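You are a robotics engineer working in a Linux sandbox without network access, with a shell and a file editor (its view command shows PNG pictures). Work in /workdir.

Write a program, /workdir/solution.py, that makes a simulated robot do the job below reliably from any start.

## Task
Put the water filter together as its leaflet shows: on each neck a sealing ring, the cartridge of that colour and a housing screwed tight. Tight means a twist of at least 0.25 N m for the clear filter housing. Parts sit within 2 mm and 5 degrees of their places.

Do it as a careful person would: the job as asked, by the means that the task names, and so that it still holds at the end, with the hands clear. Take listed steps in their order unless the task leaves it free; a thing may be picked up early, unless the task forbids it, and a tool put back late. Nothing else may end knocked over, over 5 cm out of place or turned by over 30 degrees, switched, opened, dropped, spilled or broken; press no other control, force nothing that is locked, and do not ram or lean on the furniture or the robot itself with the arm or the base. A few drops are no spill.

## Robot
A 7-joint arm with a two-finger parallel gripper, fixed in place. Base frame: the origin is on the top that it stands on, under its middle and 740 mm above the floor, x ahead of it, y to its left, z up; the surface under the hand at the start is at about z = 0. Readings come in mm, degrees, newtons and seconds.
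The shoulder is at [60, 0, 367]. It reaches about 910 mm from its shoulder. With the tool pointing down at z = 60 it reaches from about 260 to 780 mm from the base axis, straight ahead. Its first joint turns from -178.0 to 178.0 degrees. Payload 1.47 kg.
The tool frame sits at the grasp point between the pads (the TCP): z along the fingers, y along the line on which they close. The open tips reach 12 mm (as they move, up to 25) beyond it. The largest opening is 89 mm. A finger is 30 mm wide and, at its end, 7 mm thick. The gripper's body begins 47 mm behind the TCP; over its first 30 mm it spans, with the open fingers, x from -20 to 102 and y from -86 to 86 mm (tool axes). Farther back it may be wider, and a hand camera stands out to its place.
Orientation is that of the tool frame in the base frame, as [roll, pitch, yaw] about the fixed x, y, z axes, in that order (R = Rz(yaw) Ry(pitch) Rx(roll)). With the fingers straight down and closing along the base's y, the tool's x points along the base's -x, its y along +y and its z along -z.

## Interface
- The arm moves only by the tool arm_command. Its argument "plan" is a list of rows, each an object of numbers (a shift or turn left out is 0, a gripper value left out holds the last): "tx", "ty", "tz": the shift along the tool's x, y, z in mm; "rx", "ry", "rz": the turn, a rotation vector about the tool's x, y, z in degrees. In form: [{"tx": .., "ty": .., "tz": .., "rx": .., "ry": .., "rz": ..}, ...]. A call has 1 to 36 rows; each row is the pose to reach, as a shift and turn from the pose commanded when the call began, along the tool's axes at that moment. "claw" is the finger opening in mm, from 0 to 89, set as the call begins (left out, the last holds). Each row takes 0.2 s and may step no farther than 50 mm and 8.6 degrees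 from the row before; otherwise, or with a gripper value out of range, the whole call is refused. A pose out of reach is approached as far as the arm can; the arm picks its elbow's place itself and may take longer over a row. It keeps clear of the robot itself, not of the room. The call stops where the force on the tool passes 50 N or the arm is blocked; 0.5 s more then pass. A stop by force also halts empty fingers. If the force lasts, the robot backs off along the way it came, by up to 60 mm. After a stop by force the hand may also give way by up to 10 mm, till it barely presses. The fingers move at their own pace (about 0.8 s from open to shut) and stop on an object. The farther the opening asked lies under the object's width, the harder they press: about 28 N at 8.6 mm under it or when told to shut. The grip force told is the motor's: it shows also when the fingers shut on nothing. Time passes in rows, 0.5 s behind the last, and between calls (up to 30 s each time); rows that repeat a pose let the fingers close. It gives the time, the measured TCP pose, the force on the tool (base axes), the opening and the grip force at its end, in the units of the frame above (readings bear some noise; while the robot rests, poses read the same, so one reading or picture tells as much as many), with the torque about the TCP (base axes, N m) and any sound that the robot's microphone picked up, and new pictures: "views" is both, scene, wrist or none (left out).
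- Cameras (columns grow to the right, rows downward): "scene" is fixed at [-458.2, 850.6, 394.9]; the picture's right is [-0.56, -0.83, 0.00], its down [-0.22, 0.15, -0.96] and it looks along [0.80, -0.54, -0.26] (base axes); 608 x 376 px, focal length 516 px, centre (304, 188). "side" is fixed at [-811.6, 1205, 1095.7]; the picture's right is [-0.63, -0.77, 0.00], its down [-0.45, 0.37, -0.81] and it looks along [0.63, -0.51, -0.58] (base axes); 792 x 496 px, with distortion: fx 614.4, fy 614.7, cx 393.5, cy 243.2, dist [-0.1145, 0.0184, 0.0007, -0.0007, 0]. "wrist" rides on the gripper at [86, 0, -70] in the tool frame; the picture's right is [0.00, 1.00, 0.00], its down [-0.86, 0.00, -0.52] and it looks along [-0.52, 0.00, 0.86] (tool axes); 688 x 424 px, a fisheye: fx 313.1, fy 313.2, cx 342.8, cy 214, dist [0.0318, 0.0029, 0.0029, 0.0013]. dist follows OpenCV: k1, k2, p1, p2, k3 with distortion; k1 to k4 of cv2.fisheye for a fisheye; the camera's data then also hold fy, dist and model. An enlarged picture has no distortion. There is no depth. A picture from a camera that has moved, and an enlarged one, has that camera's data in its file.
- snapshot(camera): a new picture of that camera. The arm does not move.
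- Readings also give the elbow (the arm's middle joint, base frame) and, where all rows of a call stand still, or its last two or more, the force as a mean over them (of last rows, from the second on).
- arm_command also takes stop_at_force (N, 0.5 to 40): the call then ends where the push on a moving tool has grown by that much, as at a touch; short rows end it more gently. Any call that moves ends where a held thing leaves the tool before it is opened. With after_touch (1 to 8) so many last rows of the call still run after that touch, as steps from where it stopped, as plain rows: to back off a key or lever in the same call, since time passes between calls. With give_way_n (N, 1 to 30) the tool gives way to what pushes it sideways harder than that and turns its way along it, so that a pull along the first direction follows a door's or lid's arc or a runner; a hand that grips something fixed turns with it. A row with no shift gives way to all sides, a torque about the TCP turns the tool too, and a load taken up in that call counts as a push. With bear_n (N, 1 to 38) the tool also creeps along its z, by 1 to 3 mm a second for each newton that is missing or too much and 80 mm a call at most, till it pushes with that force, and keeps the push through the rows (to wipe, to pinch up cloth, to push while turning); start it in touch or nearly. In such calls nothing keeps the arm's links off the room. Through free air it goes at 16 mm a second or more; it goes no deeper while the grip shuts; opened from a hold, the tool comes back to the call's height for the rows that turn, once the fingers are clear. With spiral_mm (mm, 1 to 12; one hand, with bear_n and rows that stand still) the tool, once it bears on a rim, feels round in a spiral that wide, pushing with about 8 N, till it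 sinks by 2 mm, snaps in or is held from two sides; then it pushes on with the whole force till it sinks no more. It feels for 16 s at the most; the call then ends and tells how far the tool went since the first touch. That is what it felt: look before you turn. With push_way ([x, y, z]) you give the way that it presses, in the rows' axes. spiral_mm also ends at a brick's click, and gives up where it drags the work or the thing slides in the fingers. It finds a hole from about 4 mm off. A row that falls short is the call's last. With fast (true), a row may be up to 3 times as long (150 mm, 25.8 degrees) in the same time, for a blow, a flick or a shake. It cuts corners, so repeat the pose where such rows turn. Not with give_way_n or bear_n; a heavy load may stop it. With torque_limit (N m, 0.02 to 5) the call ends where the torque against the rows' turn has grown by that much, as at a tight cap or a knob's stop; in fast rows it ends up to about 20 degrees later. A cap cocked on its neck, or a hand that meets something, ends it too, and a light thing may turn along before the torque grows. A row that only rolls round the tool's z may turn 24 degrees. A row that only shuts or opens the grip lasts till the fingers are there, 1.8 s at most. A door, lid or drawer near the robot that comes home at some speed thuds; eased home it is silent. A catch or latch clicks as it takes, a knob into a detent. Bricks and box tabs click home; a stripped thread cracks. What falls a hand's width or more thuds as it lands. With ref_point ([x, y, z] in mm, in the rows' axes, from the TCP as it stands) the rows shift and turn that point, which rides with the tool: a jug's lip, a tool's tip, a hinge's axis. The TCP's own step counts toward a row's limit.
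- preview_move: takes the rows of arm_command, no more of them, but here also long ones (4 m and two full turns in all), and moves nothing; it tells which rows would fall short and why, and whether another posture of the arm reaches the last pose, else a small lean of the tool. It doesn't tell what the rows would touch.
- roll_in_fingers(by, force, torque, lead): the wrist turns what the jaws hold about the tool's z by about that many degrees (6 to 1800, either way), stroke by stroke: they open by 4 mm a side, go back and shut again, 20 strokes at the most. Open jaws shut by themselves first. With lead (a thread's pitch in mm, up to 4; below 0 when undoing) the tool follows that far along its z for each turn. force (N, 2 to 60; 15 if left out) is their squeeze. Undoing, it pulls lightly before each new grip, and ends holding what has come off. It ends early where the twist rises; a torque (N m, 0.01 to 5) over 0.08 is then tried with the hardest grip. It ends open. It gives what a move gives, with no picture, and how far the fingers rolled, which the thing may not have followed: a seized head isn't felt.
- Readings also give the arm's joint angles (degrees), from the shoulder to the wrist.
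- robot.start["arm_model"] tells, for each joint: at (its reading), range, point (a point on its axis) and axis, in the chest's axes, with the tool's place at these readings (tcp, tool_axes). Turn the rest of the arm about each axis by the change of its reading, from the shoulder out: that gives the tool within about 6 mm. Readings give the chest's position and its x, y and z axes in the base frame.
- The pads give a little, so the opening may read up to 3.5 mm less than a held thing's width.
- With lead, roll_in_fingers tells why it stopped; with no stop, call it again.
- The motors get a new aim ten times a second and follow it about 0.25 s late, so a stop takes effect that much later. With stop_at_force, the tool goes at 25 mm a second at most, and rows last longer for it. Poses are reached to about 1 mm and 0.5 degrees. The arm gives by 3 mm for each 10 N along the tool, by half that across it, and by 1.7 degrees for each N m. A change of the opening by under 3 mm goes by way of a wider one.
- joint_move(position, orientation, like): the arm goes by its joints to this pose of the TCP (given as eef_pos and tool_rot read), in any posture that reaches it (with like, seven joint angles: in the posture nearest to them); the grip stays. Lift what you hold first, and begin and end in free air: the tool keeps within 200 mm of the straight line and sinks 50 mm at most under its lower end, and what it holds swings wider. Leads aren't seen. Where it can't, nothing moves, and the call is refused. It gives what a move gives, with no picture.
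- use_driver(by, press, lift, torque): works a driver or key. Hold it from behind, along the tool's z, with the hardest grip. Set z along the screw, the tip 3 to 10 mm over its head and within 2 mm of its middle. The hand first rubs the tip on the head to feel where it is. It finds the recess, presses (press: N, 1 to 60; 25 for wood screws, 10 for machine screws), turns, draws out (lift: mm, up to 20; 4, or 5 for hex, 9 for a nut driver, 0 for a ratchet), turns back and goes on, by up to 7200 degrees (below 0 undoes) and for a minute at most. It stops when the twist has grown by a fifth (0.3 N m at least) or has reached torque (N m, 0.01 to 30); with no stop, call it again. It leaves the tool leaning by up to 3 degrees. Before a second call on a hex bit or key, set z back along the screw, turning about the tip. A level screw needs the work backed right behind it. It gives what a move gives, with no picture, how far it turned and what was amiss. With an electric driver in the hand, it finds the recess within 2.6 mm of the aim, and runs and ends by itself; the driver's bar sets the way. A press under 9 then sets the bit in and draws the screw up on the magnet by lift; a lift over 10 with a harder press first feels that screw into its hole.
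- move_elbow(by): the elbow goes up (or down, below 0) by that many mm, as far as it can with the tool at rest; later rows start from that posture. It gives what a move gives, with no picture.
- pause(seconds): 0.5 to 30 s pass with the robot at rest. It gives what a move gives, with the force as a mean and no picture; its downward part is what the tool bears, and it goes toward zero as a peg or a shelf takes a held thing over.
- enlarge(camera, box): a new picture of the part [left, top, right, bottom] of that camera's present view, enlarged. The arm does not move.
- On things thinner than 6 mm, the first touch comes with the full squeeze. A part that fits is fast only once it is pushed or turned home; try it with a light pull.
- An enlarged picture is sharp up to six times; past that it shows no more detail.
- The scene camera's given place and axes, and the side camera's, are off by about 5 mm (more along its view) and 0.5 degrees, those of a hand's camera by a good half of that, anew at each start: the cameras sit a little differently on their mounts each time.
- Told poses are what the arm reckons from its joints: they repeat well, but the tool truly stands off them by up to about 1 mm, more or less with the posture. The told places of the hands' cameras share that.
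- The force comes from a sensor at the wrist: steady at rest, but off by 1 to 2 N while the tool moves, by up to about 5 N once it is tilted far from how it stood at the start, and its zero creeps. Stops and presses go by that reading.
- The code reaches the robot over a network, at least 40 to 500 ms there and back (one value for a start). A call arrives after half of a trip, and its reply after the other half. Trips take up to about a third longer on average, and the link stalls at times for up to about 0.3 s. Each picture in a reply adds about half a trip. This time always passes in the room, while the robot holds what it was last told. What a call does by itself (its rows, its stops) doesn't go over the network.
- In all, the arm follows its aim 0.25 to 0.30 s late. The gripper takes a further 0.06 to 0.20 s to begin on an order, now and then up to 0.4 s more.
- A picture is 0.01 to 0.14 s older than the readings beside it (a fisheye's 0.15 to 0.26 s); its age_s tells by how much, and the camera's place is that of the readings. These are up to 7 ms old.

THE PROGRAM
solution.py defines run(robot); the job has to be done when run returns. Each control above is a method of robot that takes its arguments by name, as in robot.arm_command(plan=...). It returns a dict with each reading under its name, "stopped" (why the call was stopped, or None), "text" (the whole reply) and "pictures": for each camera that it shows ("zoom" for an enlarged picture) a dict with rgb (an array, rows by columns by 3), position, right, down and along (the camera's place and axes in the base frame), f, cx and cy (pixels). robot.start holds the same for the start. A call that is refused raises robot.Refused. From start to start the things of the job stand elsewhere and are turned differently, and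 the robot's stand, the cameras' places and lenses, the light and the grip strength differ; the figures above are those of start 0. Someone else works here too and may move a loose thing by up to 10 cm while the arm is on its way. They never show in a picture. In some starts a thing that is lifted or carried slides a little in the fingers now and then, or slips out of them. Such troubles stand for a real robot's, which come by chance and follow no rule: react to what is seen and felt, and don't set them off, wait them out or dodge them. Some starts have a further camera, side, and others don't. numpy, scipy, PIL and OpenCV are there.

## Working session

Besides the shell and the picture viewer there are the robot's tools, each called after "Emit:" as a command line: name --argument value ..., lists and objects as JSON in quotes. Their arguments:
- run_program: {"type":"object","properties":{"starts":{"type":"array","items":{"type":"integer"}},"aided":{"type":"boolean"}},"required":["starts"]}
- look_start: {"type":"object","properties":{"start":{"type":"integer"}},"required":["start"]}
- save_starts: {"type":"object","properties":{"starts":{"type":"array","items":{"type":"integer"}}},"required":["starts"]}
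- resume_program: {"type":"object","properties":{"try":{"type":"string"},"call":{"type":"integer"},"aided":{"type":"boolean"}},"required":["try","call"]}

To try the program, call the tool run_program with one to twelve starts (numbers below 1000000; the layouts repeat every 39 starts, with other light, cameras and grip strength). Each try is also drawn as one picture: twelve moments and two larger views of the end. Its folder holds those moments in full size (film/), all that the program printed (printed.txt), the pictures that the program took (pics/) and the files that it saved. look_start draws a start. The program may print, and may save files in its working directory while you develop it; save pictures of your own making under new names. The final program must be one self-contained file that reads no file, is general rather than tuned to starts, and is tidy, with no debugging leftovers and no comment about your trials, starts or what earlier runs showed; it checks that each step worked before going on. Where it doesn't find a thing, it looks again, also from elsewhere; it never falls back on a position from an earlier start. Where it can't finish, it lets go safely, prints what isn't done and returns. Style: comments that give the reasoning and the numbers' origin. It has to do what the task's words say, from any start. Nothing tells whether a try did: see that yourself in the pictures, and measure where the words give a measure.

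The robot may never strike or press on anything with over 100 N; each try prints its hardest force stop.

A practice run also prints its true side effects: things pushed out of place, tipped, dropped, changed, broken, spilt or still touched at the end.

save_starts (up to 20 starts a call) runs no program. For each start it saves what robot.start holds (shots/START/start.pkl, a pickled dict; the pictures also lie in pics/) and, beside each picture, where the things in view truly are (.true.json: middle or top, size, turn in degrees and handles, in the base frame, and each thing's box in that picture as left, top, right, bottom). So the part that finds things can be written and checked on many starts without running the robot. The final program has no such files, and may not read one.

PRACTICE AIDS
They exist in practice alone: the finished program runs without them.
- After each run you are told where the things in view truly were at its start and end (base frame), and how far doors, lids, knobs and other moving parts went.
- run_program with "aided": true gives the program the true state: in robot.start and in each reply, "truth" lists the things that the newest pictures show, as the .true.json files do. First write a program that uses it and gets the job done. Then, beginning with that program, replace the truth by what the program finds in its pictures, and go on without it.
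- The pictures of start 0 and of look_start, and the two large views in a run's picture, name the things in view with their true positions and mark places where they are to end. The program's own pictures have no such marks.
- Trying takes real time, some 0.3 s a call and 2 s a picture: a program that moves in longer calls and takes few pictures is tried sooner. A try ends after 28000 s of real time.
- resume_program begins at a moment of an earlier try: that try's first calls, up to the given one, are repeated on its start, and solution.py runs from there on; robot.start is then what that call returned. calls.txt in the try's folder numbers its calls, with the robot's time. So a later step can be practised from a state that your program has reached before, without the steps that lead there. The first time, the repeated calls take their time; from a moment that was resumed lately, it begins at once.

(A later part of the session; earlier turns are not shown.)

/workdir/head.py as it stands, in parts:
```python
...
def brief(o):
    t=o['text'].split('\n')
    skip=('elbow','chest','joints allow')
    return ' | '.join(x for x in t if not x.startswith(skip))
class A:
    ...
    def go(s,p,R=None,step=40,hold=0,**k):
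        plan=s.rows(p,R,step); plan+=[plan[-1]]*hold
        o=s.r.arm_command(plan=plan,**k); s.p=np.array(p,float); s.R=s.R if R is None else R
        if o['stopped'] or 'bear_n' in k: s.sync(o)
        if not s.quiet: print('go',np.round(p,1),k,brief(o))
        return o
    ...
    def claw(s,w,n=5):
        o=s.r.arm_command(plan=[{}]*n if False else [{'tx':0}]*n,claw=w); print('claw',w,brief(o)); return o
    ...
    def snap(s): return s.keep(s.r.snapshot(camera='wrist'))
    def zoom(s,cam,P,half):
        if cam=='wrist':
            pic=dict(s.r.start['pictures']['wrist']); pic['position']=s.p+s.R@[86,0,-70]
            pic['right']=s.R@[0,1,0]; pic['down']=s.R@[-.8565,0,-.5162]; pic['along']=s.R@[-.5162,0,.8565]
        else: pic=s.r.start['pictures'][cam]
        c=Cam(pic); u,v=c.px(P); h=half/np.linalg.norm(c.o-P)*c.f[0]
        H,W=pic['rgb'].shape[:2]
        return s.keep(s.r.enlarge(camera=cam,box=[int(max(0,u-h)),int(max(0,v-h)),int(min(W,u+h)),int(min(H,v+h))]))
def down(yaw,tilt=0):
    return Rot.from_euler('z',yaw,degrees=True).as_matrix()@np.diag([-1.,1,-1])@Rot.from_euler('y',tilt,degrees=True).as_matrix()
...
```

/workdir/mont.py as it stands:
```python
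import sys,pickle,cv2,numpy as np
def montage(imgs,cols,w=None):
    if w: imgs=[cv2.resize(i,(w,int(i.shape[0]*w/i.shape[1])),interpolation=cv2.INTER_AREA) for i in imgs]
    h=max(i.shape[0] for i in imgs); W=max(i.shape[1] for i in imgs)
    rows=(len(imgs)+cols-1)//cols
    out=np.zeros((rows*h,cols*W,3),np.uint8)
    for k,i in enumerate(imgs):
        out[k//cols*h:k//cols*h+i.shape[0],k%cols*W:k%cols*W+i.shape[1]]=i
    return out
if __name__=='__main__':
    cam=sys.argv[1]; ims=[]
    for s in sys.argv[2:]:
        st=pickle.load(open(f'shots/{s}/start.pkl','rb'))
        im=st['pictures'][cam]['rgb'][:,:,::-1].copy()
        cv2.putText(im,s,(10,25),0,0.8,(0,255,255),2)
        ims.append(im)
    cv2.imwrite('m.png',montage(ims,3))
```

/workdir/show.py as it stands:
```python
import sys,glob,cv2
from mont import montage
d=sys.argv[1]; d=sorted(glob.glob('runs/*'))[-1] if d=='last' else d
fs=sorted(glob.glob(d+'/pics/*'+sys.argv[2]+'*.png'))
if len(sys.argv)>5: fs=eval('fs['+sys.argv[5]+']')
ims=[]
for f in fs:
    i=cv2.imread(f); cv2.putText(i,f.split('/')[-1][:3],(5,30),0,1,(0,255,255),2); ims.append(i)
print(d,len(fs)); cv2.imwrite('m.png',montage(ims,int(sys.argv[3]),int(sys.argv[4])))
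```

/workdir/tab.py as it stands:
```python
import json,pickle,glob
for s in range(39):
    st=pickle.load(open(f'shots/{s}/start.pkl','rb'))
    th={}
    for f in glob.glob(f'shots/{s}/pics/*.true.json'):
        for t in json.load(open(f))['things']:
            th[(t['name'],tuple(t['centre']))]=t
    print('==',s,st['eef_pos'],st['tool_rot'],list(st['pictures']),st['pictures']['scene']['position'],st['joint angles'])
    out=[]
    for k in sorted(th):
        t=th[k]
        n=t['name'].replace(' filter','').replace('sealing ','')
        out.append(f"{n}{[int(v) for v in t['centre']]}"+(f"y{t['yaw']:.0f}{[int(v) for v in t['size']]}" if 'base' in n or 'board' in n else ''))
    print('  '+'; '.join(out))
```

View /workdir/m.png

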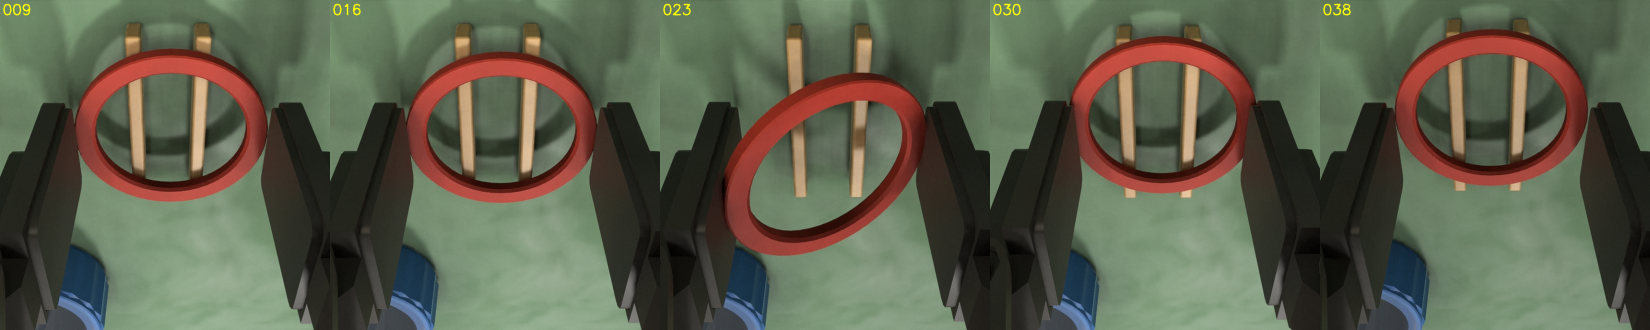

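```bash
cd /workdir; cat head.py - > solution.py <<'E'
def rg(o,xy):
    for t in o['truth']:
        if 'ring' in t['name'] and np.hypot(t['centre'][0]-xy[0],t['centre'][1]-xy[1])<40: print('   T',t['centre'],t['size'],t['tilt'],t['yaw'])
def run(robot):
    a=A(robot); a.quiet=True
    a.go([279,530,220],down(-135)); a.go([279,530,220],down(-270),claw=62)
    a.go([279,530,100])
    a.go([278.5,530,37],hold=1,step=20)
    for w in (54,50,46,42,36):
        o=a.r.arm_command(plan=[{'tx':0}]*3,claw=w); print(w,o['gripper_width'],o['grasp_force'],o['force'])
        o=a.zoom('wrist',a.p-[0,0,15],40); rg(o,a.p)
    o=a.go([278.5,530,50],hold=2,step=4); print('  lifted',o['gripper_width'],o['grasp_force']);o=a.zoom('wrist',a.p-[0,0,18],40); rg(o,a.p)
    a.go([278.5,530,37],hold=1,step=20); a.r.arm_command(plan=[{'tx':0}]*3,claw=62)
    a.go([278.5,530,130]); a.go([184+21,530,130],claw=26)
    o=a.go([184+21,530,45.5],hold=1,step=20); a.zoom('wrist',np.array([184,530,22.]),45)
    for w in (12,0):
        o=a.r.arm_command(plan=[{'tx':0}]*3,claw=w); print(w,o['gripper_width'],o['grasp_force'],o['force'])
        o=a.zoom('wrist',np.array([184,530,22.]),45); rg(o,a.p)
    o=a.go(a.p+[0,0,20],hold=2,step=4); print('  lifted',o['gripper_width'],o['grasp_force']);o=a.zoom('wrist',np.array([184,530,42.]),45); rg(o,a.p)
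E
```

```text
(no output)
```

Emit:
run_program --starts '[0]' --aided true

```text
start 0: the program ran to its end; ended at 41 s after 28 calls; force stops 0; side effects: filter seal0 is still touched; picture: runs/007_start0/film.png
truly, at the start (base frame, mm): red sealing ring middle [184.0, 530.0, 22.0], turned 90.0 degrees; white filter cartridge middle [384.0, 108.0, 52.0], turned 119.0 degrees; red sealing ring middle [279.0, 530.0, 22.0], turned 90.0 degrees; black filter cartridge middle [264.0, 60.0, 52.0], turned -94.0 degrees; red sealing ring middle [374.0, 530.0, 22.0], turned 90.0 degrees; orange filter cartridge middle [247.0, -81.0, 40.0], turned 91.0 degrees; clear filter housing middle [99.0, 533.0, 51.0], turned 123.0 degrees; clear filter housing middle [330.0, 618.0, 63.0], turned 112.0 degrees; clear filter housing middle [378.0, 316.0, 63.0], turned -161.0 degrees; filter base middle [213.0, 300.0, 79.0], turned -90.0 degrees; green parts board middle [279.0, 315.0, 10.0], turned -90.0 degrees
truly, at the end (base frame, mm): red sealing ring middle [183.0, 531.0, 42.0], turned 90.0 degrees; white filter cartridge middle [384.0, 108.0, 52.0], turned 119.0 degrees; red sealing ring middle [277.0, 530.0, 22.0], turned 90.0 degrees; black filter cartridge middle [264.0, 60.0, 52.0], turned -94.0 degrees; red sealing ring middle [374.0, 530.0, 22.0], turned 90.0 degrees; orange filter cartridge middle [247.0, -81.0, 40.0], turned 91.0 degrees; clear filter housing middle [99.0, 533.0, 51.0], turned 123.0 degrees; clear filter housing middle [330.0, 618.0, 63.0], turned 112.0 degrees; clear filter housing middle [378.0, 316.0, 63.0], turned -161.0 degrees; filter base middle [213.0, 300.0, 79.0], turned -90.0 degrees; green parts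 board middle [279.0, 315.0, 10.0], turned -90.0 degrees; red napkin middle [262.0, 830.0, 15.0], its own corners [[311.0, 868.0, 1.0], [365.0, 816.0, 1.0], [214.0, 731.0, 6.0], [180.0, 932.0, 1.0]], 35% lying open; filter leaflet middle [549.0, 270.0, 133.0], turned -89.0 degrees
54 54.0 0.1 [-0.2, 0.0, -0.1]
   T [278.0, 530.0, 22.0] [53.0, 53.0, 4.0] 0 90.0
50 50.8 1.1 [-0.2, 0.1, -0.2]
   T [278.0, 530.0, 22.0] [53.0, 53.0, 4.0] 0 90.0
46 45.6 1.1 [-0.1, 0.0, 0.4]
   T [278.0, 530.0, 22.0] [53.0, 53.0, 4.0] 0 90.0
42 42.4 1.1 [-0.1, -0.2, 0.4]
   T [278.0, 530.0, 22.0] [53.0, 53.0, 4.0] 0 90.0
36 35.6 1.5 [0.0, -0.3, 0.2]
   T [278.0, 530.0, 22.0] [53.0, 53.0, 4.0] 0 90.0
  lifted 35.6 2.1
   T [278.0, 530.0, 28.0] [53.0, 53.0, 4.0] 1 90.0
12 12.0 0.0 [-0.2, -0.3, -0.3]
   T [184.0, 530.0, 22.0] [53.0, 53.0, 4.0] 0 90.0
0 10.8 27.8 [-0.3, -0.3, -0.4]
   T [183.0, 530.0, 22.0] [53.0, 53.0, 4.0] 0 90.0
  lifted 10.8 27.8
   T [183.0, 531.0, 42.0] [53.0, 53.0, 4.0] 0 90.0
```

```bash
cd /workdir; python3 show.py last zoom 5 330
```

```text
runs/007_start0 10
```

View /workdir/m.png

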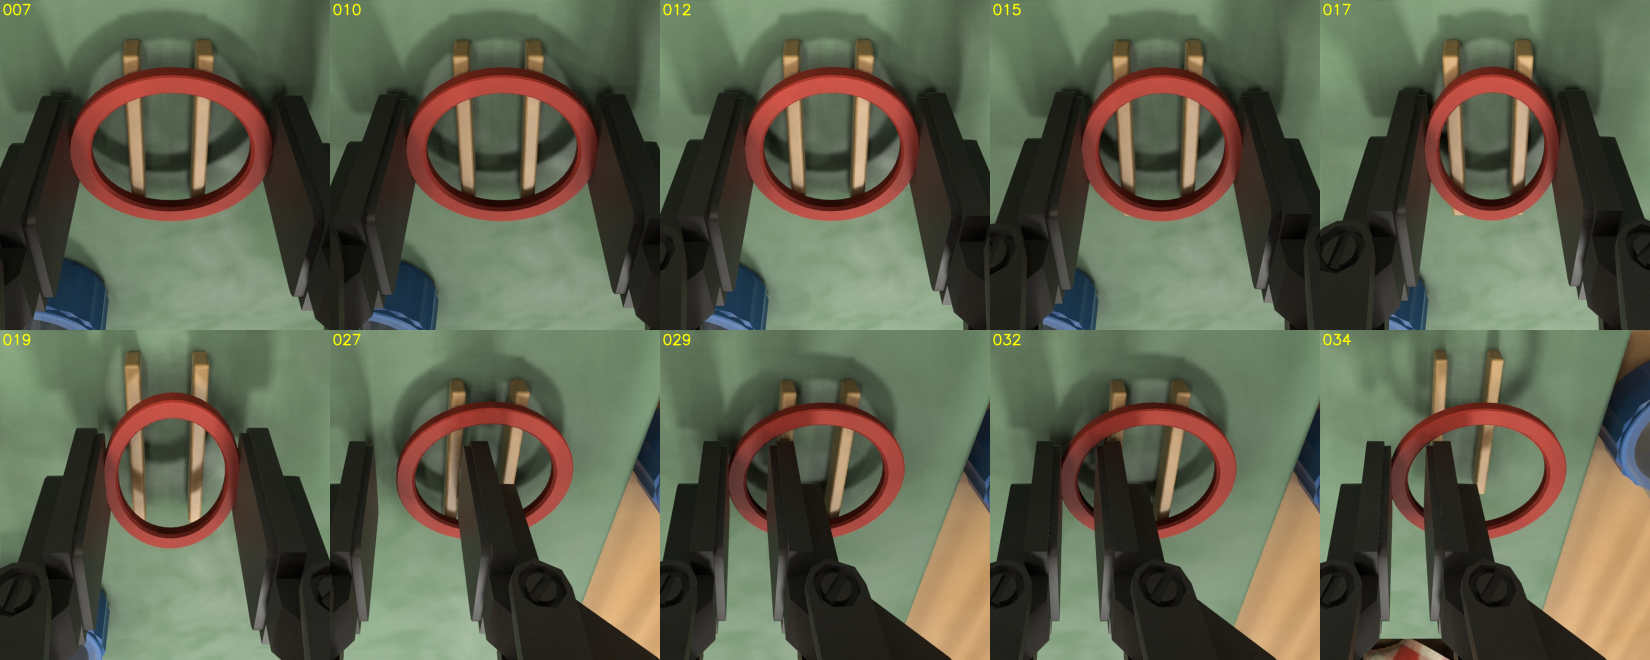

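```bash
cd /workdir
cat head.py - > solution.py <<'E'
def rg(o,xy,n='ring'):
    for t in o['truth']:
        if n in t['name'] and np.hypot(t['centre'][0]-xy[0],t['centre'][1]-xy[1])<45: print('   T',t['centre'],t['size'],t['tilt'],t['yaw'])
def run(robot):
    a=A(robot); a.quiet=True
    R=down(0); off=R@[0,21.1,0]
    a.go([230,500,200],R,claw=24)
    for ring,neck,err in (([184,530],[218.9,415.3],[0,0,0]),([279,530],[219.2,330.4],[1,0,0]),([374,530],[219.5,245.6],[0,-1.5,0])):
        P=np.r_[ring,0]-off; N=np.r_[neck,0]-off+err
        a.go(P+[0,0,170],claw=24); a.go(P+[0,0,52]); o=a.go(P+[0,0,42],stop_at_force=3,step=1.5); print('touch',o['eef_pos'],o['stopped'] is not None,o['force'])
        z=o['eef_pos'][2]
        a.go(P+[0,0,z+1.5]); o=a.r.arm_command(plan=[{'tx':0}],claw=0); print(o['gripper_width'],o['grasp_force'])
        a.go(P+[0,0,170]); a.go(N+[0,0,170]); o=a.go(N+[0,0,90],hold=2); print(o['eef_pos'],N)
        o=a.zoom('wrist',np.r_[neck,60],40); rg(o,neck)
        o=a.go(N+[0,0,76],stop_at_force=3,step=1.5); print('touch',o['eef_pos'],o['stopped'] is not None,o['force'])
        o=a.zoom('wrist',np.r_[neck,55],40); rg(o,neck)
        o=a.r.arm_command(plan=[{'tx':0}]*2,claw=20)
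        a.go(a.p+[0,0,30]); o=a.zoom('wrist',np.r_[neck,50],40); rg(o,neck)
        a.go(N+[0,0,170])
E
```

```text
(no output)
```

Emit:
run_program --starts '[0]' --aided true

```text
start 0: the program ran to its end; ended at 62 s after 46 calls; force stops 0; side effects: none; picture: runs/008_start0/film.png
truly, at the start (base frame, mm): red sealing ring middle [184.0, 530.0, 22.0], turned 90.0 degrees; white filter cartridge middle [384.0, 108.0, 52.0], turned 119.0 degrees; red sealing ring middle [279.0, 530.0, 22.0], turned 90.0 degrees; black filter cartridge middle [264.0, 60.0, 52.0], turned -94.0 degrees; red sealing ring middle [374.0, 530.0, 22.0], turned 90.0 degrees; orange filter cartridge middle [247.0, -81.0, 40.0], turned 91.0 degrees; clear filter housing middle [99.0, 533.0, 51.0], turned 123.0 degrees; clear filter housing middle [330.0, 618.0, 63.0], turned 112.0 degrees; clear filter housing middle [378.0, 316.0, 63.0], turned -161.0 degrees; filter base middle [213.0, 300.0, 79.0], turned -90.0 degrees; green parts board middle [279.0, 315.0, 10.0], turned -90.0 degrees
truly, at the end (base frame, mm): red sealing ring middle [220.0, 415.0, 42.0], turned 90.0 degrees; white filter cartridge middle [384.0, 108.0, 52.0], turned 119.0 degrees; red sealing ring middle [219.0, 329.0, 42.0], turned 89.0 degrees; black filter cartridge middle [264.0, 60.0, 52.0], turned -94.0 degrees; red sealing ring middle [238.0, 252.0, 53.0], turned 60.0 degrees; orange filter cartridge middle [247.0, -81.0, 40.0], turned 91.0 degrees; clear filter housing middle [99.0, 533.0, 51.0], turned 123.0 degrees; clear filter housing middle [330.0, 618.0, 63.0], turned 112.0 degrees; clear filter housing middle [378.0, 316.0, 63.0], turned -161.0 degrees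; filter base middle [213.0, 300.0, 79.0], turned -90.0 degrees; green parts board middle [279.0, 315.0, 10.0], turned -90.0 degrees; filter leaflet middle [549.0, 270.0, 133.0], turned -89.0 degrees
touch [184.3, 509.3, 45.1] True [0.1, -0.1, 0.1]
11.2 28.3
[218.0, 392.9, 89.4] [218.9 394.2   0. ]
   T [218.0, 415.0, 66.0] [53.0, 53.0, 4.0] 3 92.0
touch [218.2, 393.2, 81.0] True [-0.4, -0.1, 0.4]
   T [218.0, 415.0, 57.0] [53.0, 53.0, 4.0] 3 92.0
   T [220.0, 415.0, 42.0] [53.0, 53.0, 4.0] 0 90.0
touch [279.5, 509.0, 45.1] True [-0.1, -0.5, 0.9]
10.8 27.8
[219.4, 309.0, 89.8] [220.2 309.3   0. ]
   T [219.0, 331.0, 67.0] [53.0, 53.0, 4.0] 0 90.0
touch [219.6, 309.8, 80.9] True [0.1, -0.4, 0.0]
   T [219.0, 331.0, 58.0] [53.0, 53.0, 4.0] 0 90.0
   T [219.0, 329.0, 42.0] [53.0, 53.0, 4.0] 0 89.0
touch [374.6, 508.0, 45.2] True [0.2, -0.2, 0.1]
11.2 28.1
[219.1, 223.1, 89.4] [219.5 223.    0. ]
   T [234.0, 252.0, 53.0] [53.0, 53.0, 4.0] 25 68.0
touch [219.0, 223.7, 84.3] True [-0.3, -0.3, 0.2]
   T [238.0, 252.0, 58.0] [53.0, 53.0, 4.0] 0 58.0
   T [238.0, 252.0, 53.0] [53.0, 53.0, 4.0] 24 60.0
```

```bash
cd /workdir; python3 show.py last zoom 3 380
```

```text
runs/008_start0 9
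```

View /workdir/m.png

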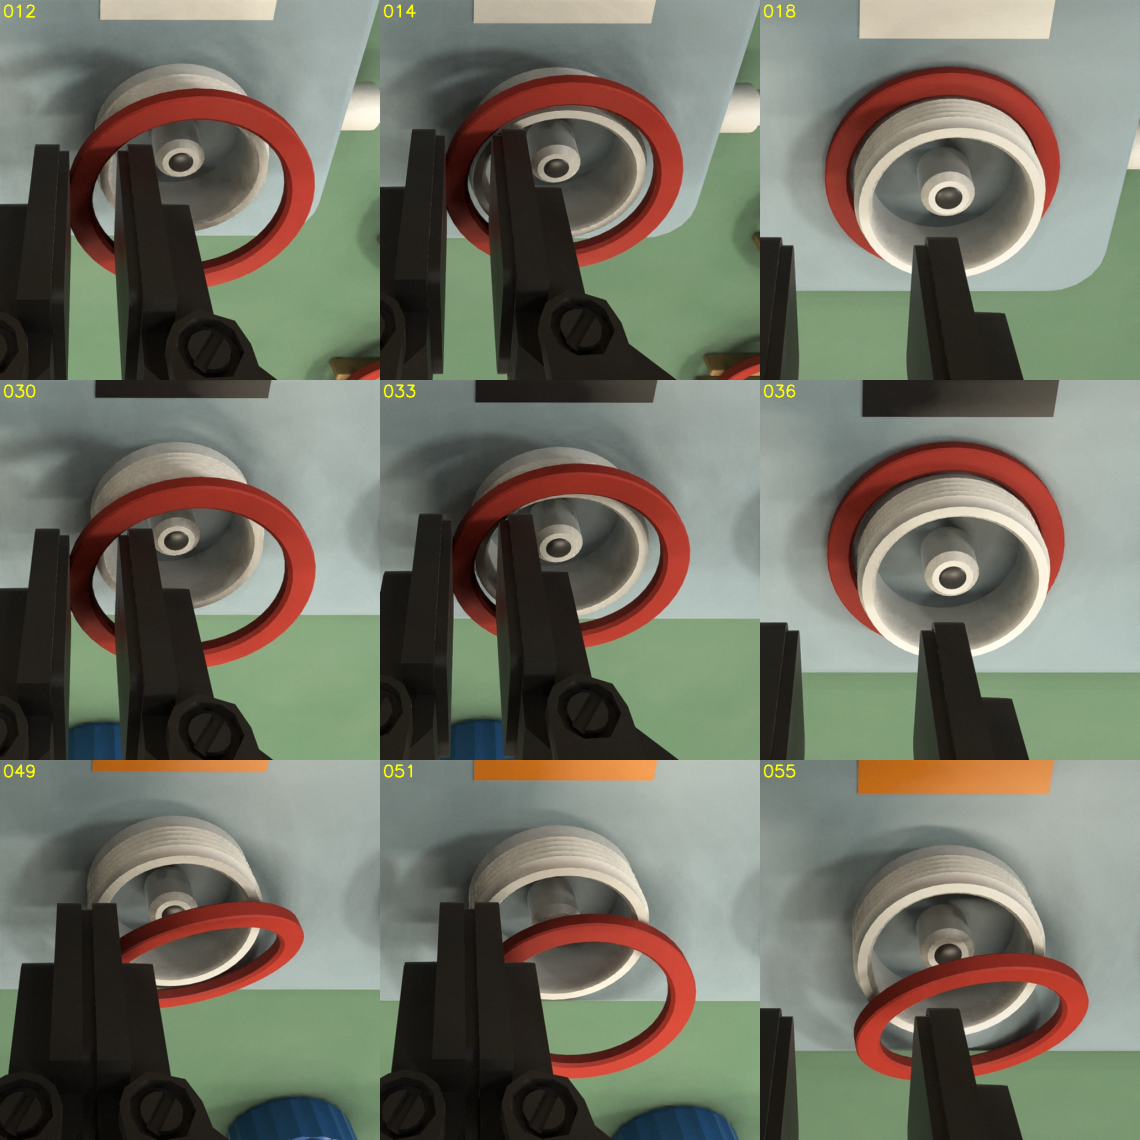

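```bash
cd /workdir; cat head.py - > solution.py <<'E'
def rg(o,xy,n='ring'):
    for t in o['truth']:
        if n in t['name'] and np.hypot(t['centre'][0]-xy[0],t['centre'][1]-xy[1])<45: return (t['centre'],t['tilt'],t['yaw'])
def run(robot):
    a=A(robot); a.quiet=True
    R=down(0); off=R@[0,21.1,0]
    a.go([230,500,200],R,claw=24)
    for ring,up,w in (([184,530],0.2,0),([279,530],1.5,0),([374,530],0.2,6)):
        P=np.r_[ring,0]-off
        a.go(P+[0,0,170],claw=24); a.go(P+[0,0,52]); o=a.go(P+[0,0,42],stop_at_force=3,step=1.5); print('touch',o['eef_pos'],o['stopped'] is not None,o['force'])
        z=o['eef_pos'][2]
        a.go(P+[0,0,z+up]); o=a.r.arm_command(plan=[{'tx':0}],claw=w); print(o['eef_pos'],o['gripper_width'],o['grasp_force'],o['force'])
        for k in range(4):
            a.go(P+[0,0,170]); a.go(P+[-40,-100,170]);a.go(P+[0,0,170]); o=a.go(P+[0,0,60]); s=robot.snapshot(camera='wrist'); print('  ',o['time'],o['eef_pos'],o['gripper_width'],o['grasp_force'],rg(s,ring))
        a.go(P+[0,0,z+1]); a.r.arm_command(plan=[{'tx':0}],claw=24); a.go(P+[0,0,170])
E
```

```text
(no output)
```

Emit:
run_program --starts '[0,10]' --aided true

```text
start 0: the program ran to its end; ended at 116 s after 85 calls; force stops 0; side effects: none; picture: runs/009_start0/film.png
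truly, at the start (base frame, mm): red sealing ring middle [184.0, 530.0, 22.0], turned 90.0 degrees; white filter cartridge middle [384.0, 108.0, 52.0], turned 119.0 degrees; red sealing ring middle [279.0, 530.0, 22.0], turned 90.0 degrees; black filter cartridge middle [264.0, 60.0, 52.0], turned -94.0 degrees; red sealing ring middle [374.0, 530.0, 22.0], turned 90.0 degrees; orange filter cartridge middle [247.0, -81.0, 40.0], turned 91.0 degrees; clear filter housing middle [99.0, 533.0, 51.0], turned 123.0 degrees; clear filter housing middle [330.0, 618.0, 63.0], turned 112.0 degrees; clear filter housing middle [378.0, 316.0, 63.0], turned -161.0 degrees; filter base middle [213.0, 300.0, 79.0], turned -90.0 degrees; green parts board middle [279.0, 315.0, 10.0], turned -90.0 degrees
truly, at the end (base frame, mm): red sealing ring middle [183.0, 530.0, 22.0], turned 91.0 degrees; white filter cartridge middle [384.0, 108.0, 52.0], turned 119.0 degrees; red sealing ring middle [278.0, 530.0, 22.0], turned 92.0 degrees; black filter cartridge middle [264.0, 60.0, 52.0], turned -94.0 degrees; red sealing ring middle [335.0, 450.0, 14.0], turned -78.0 degrees; orange filter cartridge middle [247.0, -81.0, 40.0], turned 91.0 degrees; clear filter housing middle [99.0, 533.0, 51.0], turned 123.0 degrees; clear filter housing middle [330.0, 618.0, 63.0], turned 112.0 degrees; clear filter housing middle [378.0, 316.0, 63.0], turned -161.0 degrees; green parts board middle [279.0, 315.0, 10.0], turned -90.0 degrees; filter base middle [213.0, 300.0, 79.0], turned -90.0 degrees; filter leaflet middle [549.0, 270.0, 133.0], turned -89.0 degrees; red napkin middle [262.0, 830.0, 15.0], its own corners [[311.0, 868.0, 1.0], [365.0, 816.0, 1.0], [214.0, 731.0, 6.0],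 [180.0, 932.0, 1.0]], 35% lying open
touch [184.4, 509.2, 45.1] True [0.0, -0.2, 0.4]
[183.8, 508.2, 44.8] 11.2 28.3 [0.0, 0.0, 0.1]
   16.0 [183.4, 508.4, 60.1] 10.8 27.9 ([183.0, 530.0, 37.0], 1, 91.0)
   22.4 [183.7, 508.7, 59.9] 10.8 27.5 ([183.0, 530.0, 37.0], 1, 91.0)
   28.5 [183.8, 508.4, 59.6] 10.8 27.9 ([183.0, 530.0, 37.0], 1, 91.0)
   34.7 [183.8, 508.6, 59.9] 10.8 28.2 ([183.0, 530.0, 37.0], 1, 91.0)
touch [278.7, 509.0, 44.9] True [-0.1, 0.0, 0.3]
[278.8, 509.0, 45.8] 11.2 27.8 [0.0, 0.0, 0.0]
   52.7 [278.7, 508.8, 60.0] 11.2 28.1 ([278.0, 531.0, 37.0], 1, 92.0)
   58.9 [278.5, 508.9, 60.0] 11.2 28.6 ([278.0, 531.0, 37.0], 1, 92.0)
   65.2 [278.9, 508.3, 59.0] 11.2 27.7 ([278.0, 530.0, 36.0], 1, 92.0)
   71.3 [279.2, 509.3, 61.1] 11.2 28.0 ([279.0, 530.0, 37.0], 1, 92.0)
touch [373.3, 509.0, 44.8] True [0.0, -0.9, 0.3]
[374.5, 508.3, 45.0] 11.2 14.0 [0.0, -0.3, -0.1]
   89.2 [373.6, 507.5, 58.9] 5.6 0.0 None
   95.5 [374.5, 509.2, 60.5] 5.6 0.1 None
   102.5 [374.6, 508.6, 60.2] 5.6 0.0 None
   110.9 [374.2, 508.3, 59.5] 5.6 0.0 None

start 10: the program ran to its end; ended at 122 s after 85 calls; force stops 0; side effects: none; picture: runs/009_start10/film.png
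truly, at the start (base frame, mm): red sealing ring middle [184.0, 530.0, 22.0], turned 90.0 degrees; white filter cartridge middle [264.0, 77.0, 52.0], turned -18.0 degrees; red sealing ring middle [279.0, 530.0, 22.0], turned 90.0 degrees; black filter cartridge middle [403.0, 240.0, 52.0], turned -46.0 degrees; red sealing ring middle [374.0, 530.0, 22.0], turned 90.0 degrees; orange filter cartridge middle [391.0, 129.0, 52.0], turned 103.0 degrees; clear filter housing middle [201.0, 652.0, 63.0], turned 171.0 degrees; clear filter housing middle [299.0, 647.0, 63.0], turned -48.0 degrees; clear filter housing middle [364.0, 327.0, 63.0], turned -147.0 degrees; filter base middle [213.0, 300.0, 79.0], turned -90.0 degrees; green parts board middle [279.0, 315.0, 10.0], turned -90.0 degrees
truly, at the end (base frame, mm): red sealing ring middle [184.0, 529.0, 22.0], turned 90.0 degrees; white filter cartridge middle [264.0, 77.0, 52.0], turned -18.0 degrees; red sealing ring middle [314.0, 572.0, 14.0], turned -140.0 degrees; black filter cartridge middle [403.0, 240.0, 52.0], turned -46.0 degrees; red sealing ring middle [373.0, 530.0, 22.0], turned 92.0 degrees; orange filter cartridge middle [391.0, 129.0, 52.0], turned 103.0 degrees; clear filter housing middle [201.0, 652.0, 63.0], turned 171.0 degrees; clear filter housing middle [299.0, 647.0, 63.0], turned -48.0 degrees; clear filter housing middle [364.0, 327.0, 63.0], turned -147.0 degrees; green parts board middle [279.0, 315.0, 10.0], turned -90.0 degrees; filter base middle [213.0, 300.0, 79.0], turned -90.0 degrees; filter leaflet middle [560.0, 280.0, 133.0], turned -92.0 degrees; red napkin middle [262.0, 830.0, 15.0], its own corners [[311.0, 868.0, 1.0], [365.0, 816.0, 1.0], [214.0, 731.0, 6.0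], [180.0, 932.0, 1.0]], 35% lying open
touch [184.1, 509.5, 45.1] True [0.2, 0.3, 0.2]
[183.7, 507.8, 44.9] 10.8 27.7 [-0.2, -0.2, 0.3]
   16.1 [184.3, 507.6, 59.5] 10.8 27.9 ([184.0, 529.0, 37.0], 3, 90.0)
   22.6 [184.5, 508.8, 60.0] 10.8 27.9 ([184.0, 530.0, 37.0], 3, 90.0)
   29.4 [184.4, 507.5, 59.0] 10.8 28.5 ([184.0, 529.0, 37.0], 3, 90.0)
   36.1 [183.8, 507.7, 59.9] 10.8 27.4 ([183.0, 529.0, 38.0], 3, 90.0)
touch [279.4, 508.1, 44.9] True [-0.3, -0.4, 0.0]
[278.6, 509.1, 46.0] 11.2 27.8 [0.0, -0.1, -0.3]
   54.0 [279.2, 508.7, 59.9] 0.0 21.9 None
   60.6 [279.1, 509.2, 60.0] 0.0 21.2 None
   67.0 [278.9, 509.4, 60.0] 0.0 21.3 None
   73.5 [279.5, 509.3, 59.6] 0.0 21.7 None
touch [374.5, 509.6, 44.8] True [-0.3, -0.2, 0.4]
[373.5, 508.9, 44.8] 11.2 20.3 [-0.1, 0.5, 0.3]
   92.9 [374.2, 509.1, 60.8] 11.2 20.0 ([374.0, 531.0, 38.0], 1, 92.0)
   100.1 [373.5, 508.4, 60.1] 11.2 20.4 ([373.0, 530.0, 38.0], 1, 92.0)
   108.1 [373.7, 507.9, 60.7] 11.2 19.9 ([374.0, 530.0, 38.0], 1, 92.0)
   116.0 [373.7, 508.4, 60.1] 11.2 20.2 ([374.0, 530.0, 38.0], 1, 92.0)
```

```bash
cd /workdir
cat head.py - > solution.py <<'E'
def rg(o,xy,n='ring'):
    for t in o['truth']:
        if n in t['name'] and np.hypot(t['centre'][0]-xy[0],t['centre'][1]-xy[1])<45: return (t['centre'],t['tilt'],t['yaw'])
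def run(robot):
    a=A(robot); a.quiet=True
    R=down(0); off=R@[0,21.1,0]
    a.go([230,500,200],R,claw=24)
    ring,neck=[184,530],[218.9,415.3]
    P=np.r_[ring,0]-off; N=np.r_[neck,0]-off
    a.go(P+[0,0,170],claw=24); a.go(P+[0,0,52]); o=a.go(P+[0,0,42],stop_at_force=3,step=1.5)
    z=o['eef_pos'][2]
    a.go(P+[0,0,z+.5]); o=a.r.arm_command(plan=[{'tx':0}],claw=0)
    a.go(P+[0,0,100]); a.go(N+[0,0,100]); o=a.go(N+[0,0,90],hold=2)
    o=a.go(N+[0,0,76],stop_at_force=3,step=1.5)
    o=a.r.arm_command(plan=[{'tx':0}]*2,claw=20)
    a.go(N+[0,0,200],claw=60)
    a.quiet=False
    C=np.array([384,108,0.]); N=np.r_[neck,0]
    a.go(C+[0,0,200]); a.go(C+[0,0,150]); a.zoom('wrist',C+[0,0,55],60)
    a.go(C+[0,0,85]); a.claw(0,1); a.zoom('wrist',C+[0,0,55],60)
    a.go(C+[0,0,220]); a.go(N+[0,0,220]); a.go(N+[0,0,140],hold=2); a.snap(); o=a.zoom('wrist',N+[0,0,65],40); print(rg(o,neck,'cart'))
    a.go(N+[0,0,105],stop_at_force=5,step=1.5); o=a.zoom('wrist',N+[0,0,55],40); print(rg(o,neck,'cart'))
    a.go(a.p,bear_n=15,hold=8); o=a.zoom('wrist',N+[0,0,55],40); print(rg(o,neck,'cart'))
    a.go(a.p+[0,0,6],step=1,hold=3); o=a.snap(); print(rg(o,neck,'cart'))
    a.go(a.p,bear_n=15,hold=8)
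    a.claw(50,1); a.go(N+[0,0,220],claw=70); o=a.snap(); print(rg(o,neck,'cart'))
    H=np.array([378,316,0.])
    a.go(H+[0,0,220]); a.go(H+[0,0,170]); a.zoom('wrist',H+[0,0,65],70)
    a.go(H+[0,0,100]); a.claw(0,1); a.snap()
    a.go(H+[0,0,240]); a.go(N+[0,0,240]); a.go(N+[0,0,222],hold=2); o=a.snap(); print(rg(o,neck,'hous'))
    a.go(N+[0,0,155],step=10);  o=a.snap(); print(rg(o,neck,'hous'))
    a.go(N+[0,0,125],stop_at_force=5,step=1.5); o=a.zoom('wrist',N+[0,0,55],40); print(rg(o,neck,'hous'))
E
```

```text
(no output)
```

Emit:
run_program --starts '[0]' --aided true

```text
start 0: the program ran to its end; ended at 69 s after 47 calls; force stops 0; side effects: filter housing2 is still touched; picture: runs/010_start0/film.png
truly, at the start (base frame, mm): red sealing ring middle [184.0, 530.0, 22.0], turned 90.0 degrees; white filter cartridge middle [384.0, 108.0, 52.0], turned 119.0 degrees; red sealing ring middle [279.0, 530.0, 22.0], turned 90.0 degrees; black filter cartridge middle [264.0, 60.0, 52.0], turned -94.0 degrees; red sealing ring middle [374.0, 530.0, 22.0], turned 90.0 degrees; orange filter cartridge middle [247.0, -81.0, 40.0], turned 91.0 degrees; clear filter housing middle [99.0, 533.0, 51.0], turned 123.0 degrees; clear filter housing middle [330.0, 618.0, 63.0], turned 112.0 degrees; clear filter housing middle [378.0, 316.0, 63.0], turned -161.0 degrees; filter base middle [213.0, 300.0, 79.0], turned -90.0 degrees; green parts board middle [279.0, 315.0, 10.0], turned -90.0 degrees
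truly, at the end (base frame, mm): red sealing ring middle [220.0, 415.0, 42.0], turned 90.0 degrees; white filter cartridge middle [219.0, 416.0, 80.0], turned 123.0 degrees; red sealing ring middle [279.0, 530.0, 22.0], turned 90.0 degrees; black filter cartridge middle [264.0, 60.0, 52.0], turned -94.0 degrees; red sealing ring middle [374.0, 530.0, 22.0], turned 90.0 degrees; orange filter cartridge middle [247.0, -81.0, 40.0], turned 91.0 degrees; clear filter housing middle [99.0, 533.0, 51.0], turned 123.0 degrees; clear filter housing middle [330.0, 618.0, 63.0], turned 112.0 degrees; clear filter housing middle [219.0, 415.0, 101.0], turned -158.0 degrees; filter base middle [213.0, 301.0, 79.0], turned -90.0 degrees; green parts board middle [279.0, 315.0, 10.0], turned -90.0 degrees; filter leaflet middle [549.0, 270.0, 133.0], turned -89.0 degrees; red napkin middle [262.0, 830.0, 15.0], its own corners [[311.0, 868.0, 1.0], [365.0, 816.0, 1.0], [214.0, 731.0, 6.0], [180.0, 932.0, 1.0]], 35% lying open
_width: 70.4 | grasp_force: 0.0 | joint angles: [45.7, 5.1, -0.9, 131.2, 0.2, 43.6, -135.3]
go [378. 316. 170.] {} time: 52.9 | eef_pos: [377.8, 316.2, 163.9] | tool_rot: [-180.0, 0.1, 179.9] | force: [0.2, 0.1, -0.1] | torque: [-0.01, 0.04, 0.0] | gripper_width: 70.4 | grasp_force: 0.0 | joint angles: [45.3, 11.4, -0.4, 133.0, 0.0, 35.5, -135.1]
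go [378. 316. 100.] {} time: 54.6 | eef_pos: [378.2, 316.4, 93.8] | tool_rot: [-180.0, 0.1, 179.9] | force: [-0.1, -0.6, -0.2] | torque: [0.08, 0.0, 0.0] | gripper_width: 70.4 | grasp_force: 0.0 | joint angles: [47.5, 22.0, -2.4, 133.3, 2.0, 24.6, -136.5]
claw 0 time: 56.5 | eef_pos: [377.5, 316.2, 93.8] | tool_rot: [-180.0, 0.1, 179.9] | force: [-0.4, -0.5, 0.3] | mean force: [-0.26, -0.39, 0.15] | torque: [0.09, -0.01, 0.01] | gripper_width: 48.8 | grasp_force: 27.3 | joint angles: [47.5, 22.0, -2.4, 133.4, 2.0, 24.6, -136.4]
go [378. 316. 240.] {} time: 58.5 | eef_pos: [377.6, 314.8, 233.8] | tool_rot: [-180.0, 0.1, 179.8] | force: [-0.5, -0.3, -0.9] | torque: [0.05, -0.07, 0.0] | gripper_width: 48.8 | grasp_force: 27.8 | joint angles: [46.3, 2.9, -1.5, 130.0, 0.0, 47.0, -135.0]
go [218.9 415.3 240. ] {} time: 60.6 | eef_pos: [218.6, 415.0, 233.4] | tool_rot: [179.9, 0.0, 179.9] | force: [0.0, -0.5, -1.0] | torque: [0.08, 0.0, 0.0] | gripper_width: 48.4 | grasp_force: 26.9 | joint angles: [57.7, 2.5, 11.5, 130.7, -0.6, 46.8, -110.4]
go [218.9 415.3 222. ] {} time: 62.0 | eef_pos: [218.7, 414.6, 215.5] | tool_rot: [179.9, 0.0, 179.9] | force: [-0.2, -0.6, -0.8] | mean force: [-0.22, -0.23, -0.91] | torque: [0.08, -0.02, 0.01] | gripper_width: 48.4 | grasp_force: 26.7 | joint angles: [57.6, 4.4, 11.6, 131.8, -1.2, 43.8, -109.9]
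([219.0, 415.0, 185.0], 0, -158.0)
go [218.9 415.3 155. ] {} time: 64.6 | eef_pos: [218.8, 415.0, 148.6] | tool_rot: [179.9, 0.0, 179.9] | force: [-0.1, -0.3, -0.6] | torque: [0.04, -0.01, 0.01] | gripper_width: 48.4 | grasp_force: 26.9 | joint angles: [61.1, 13.1, 7.8, 134.1, -3.2, 32.9, -108.5]
([219.0, 416.0, 118.0], 0, -158.0)
go [218.9 415.3 125. ] {'stop_at_force': 5} time: 68.3 | eef_pos: [218.5, 414.9, 131.8] | tool_rot: [-180.0, 0.0, 179.8] | force: [0.2, -0.8, 0.1] | torque: [0.02, 0.01, -0.01] | gripper_width: 48.4 | grasp_force: 26.4 | joint angles: [61.1, 15.6, 7.7, 134.3, -4.0, 30.3, -107.8] | stopped in row 13: the force on the tool changed by as much as was asked; the commanded pose now lies on the row's line, as far along as the tool got
([219.0, 415.0, 101.0], 0, -158.0)
```

```bash
cd /workdir; python3 show.py last "" 4 400 3:; cat $(ls -d runs/* | tail -1)/printed.txt | sed 's/| joint angles[^|]*//; s/| tool_rot[^|]*//; s/| torque[^|]*//' | head -20
```

```text
runs/010_start0 13
go [384. 108. 200.] {} time: 20.6 | eef_pos: [384.2, 107.6, 199.9] | force: [0.4, -0.4, -0.1] | gripper_width: 60.0 | grasp_force: 0.0 
go [384. 108. 150.] {} time: 21.9 | eef_pos: [384.1, 108.5, 150.0] | force: [-0.4, -0.4, -0.3] | gripper_width: 60.0 | grasp_force: 0.1 
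go [384. 108.  85.] {} time: 23.5 | eef_pos: [384.2, 108.6, 84.8] | force: [-0.7, 0.3, -0.1] | gripper_width: 60.0 | grasp_force: 0.1 
claw 0 time: 24.8 | eef_pos: [384.0, 108.4, 84.7] | force: [-0.1, -0.1, 0.2] | mean force: [-0.03, -0.1, 0.09] | gripper_width: 32.0 | grasp_force: 28.0 
go [384. 108. 220.] {} time: 27.0 | eef_pos: [384.2, 108.5, 220.4] | force: [0.3, -0.3, -0.4] | gripper_width: 31.6 | grasp_force: 28.1 
go [218.9 415.3 220. ] {} time: 30.4 | eef_pos: [219.3, 415.4, 219.4] | force: [-0.1, -0.3, -0.3] | gripper_width: 31.6 | grasp_force: 27.9 
go [218.9 415.3 140. ] {} time: 32.7 | eef_pos: [219.2, 415.3, 140.0] | force: [0.2, 0.0, -0.5] | mean force: [0.04, 0.16, -0.69] | gripper_width: 31.6 | grasp_force: 27.6 
([219.0, 416.0, 106.0], 0, 122.0)
go [218.9 415.3 105. ] {'stop_at_force': 5} time: 37.2 | eef_pos: [219.2, 415.3, 123.0] | force: [-0.1, -1.0, 0.1] | gripper_width: 31.6 | grasp_force: 28.0 | stopped in row 15: the force on the tool changed by as much as was asked; the commanded pose now lies on the row's line, as far along as the tool got
([219.0, 416.0, 89.0], 0, 122.0)
go [219.2 415.3 123. ] {'bear_n': 15} time: 40.1 | eef_pos: [219.4, 415.7, 113.6] | force: [-2.8, -7.0, 14.3] | mean force: [-2.17, -5.88, 11.32] | gripper_width: 31.6 | grasp_force: 27.6 
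([219.0, 416.0, 80.0], 0, 122.0)
go [219.4 415.7 119.6] {} time: 43.1 | eef_pos: [219.2, 415.4, 113.7] | force: [0.1, -0.8, 0.1] | mean force: [-0.02, -0.99, 0.1] | gripper_width: 31.6 | grasp_force: 27.5 
([219.0, 416.0, 80.0], 0, 123.0)
go [219.4 415.7 119.6] {'bear_n': 15} time: 46.1 | eef_pos: [219.4, 415.8, 113.6] | force: [-2.4, -7.3, 14.0] | mean force: [-2.57, -7.44, 14.46] | gripper_width: 31.6 | grasp_force: 28.0 
claw 50 time: 48.1 | eef_pos: [219.3, 415.8, 113.7] | force: [0.2, -0.1, -0.2] | mean force: [0.04, -0.5, -0.07] | gripper_width: 50.4 | grasp_force: 0.1 
go [218.9 415.3 220. ] {'claw': 70} time: 49.5 | eef_pos: [218.3, 414.7, 213.9] | force: [-0.1, 0.0, -0.8] | gripper_width: 70.4 | grasp_force: 0.1 
([219.0, 415.0, 80.0], 0, 123.0)
go [378. 316. 220.] {} time: 51.7 | eef_pos: [377.3, 315.3, 213.3] | force: [0.4, -0.2, 0.1] | gripper_width: 70.4 | grasp_force: 0.0 
go [378. 316. 170.] {} time: 52.9 | eef_pos: [377.8, 316.2, 163.9] | force: [0.2, 0.1, -0.1] | gripper_width: 70.4 | grasp_force: 0.0 
```

View /workdir/m.png

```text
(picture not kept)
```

```bash
cd /workdir
cat head.py - > solution.py <<'E'
def rg(o,xy,n='ring'):
    for t in o['truth']:
        if n in t['name'] and np.hypot(t['centre'][0]-xy[0],t['centre'][1]-xy[1])<145: print('   T',t['centre'],t['tilt'],t['yaw'],{k:v for k,v in t.items() if k not in('name','centre','size','yaw','tilt','box','foot_top_z')})
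def run(robot):
    a=A(robot) if 'eef_pos' in robot.start else None
    neck=[218.9,415.3]
    for by,tq in ((360,.33),(360,.33),(720,.33),(180,.33)):
        o=robot.roll_in_fingers(by=by,force=20,torque=tq,lead=2.5); print(brief(o)); print([k for k in o])
        o=robot.snapshot(camera='wrist'); rg(o,neck,'hous'); rg(o,neck,'base')
E
tail -3 runs/010_start0/calls.txt
```

```text
45 64.8 s snapshot
46 68.3 s arm_command
47 68.7 s enlarge
```

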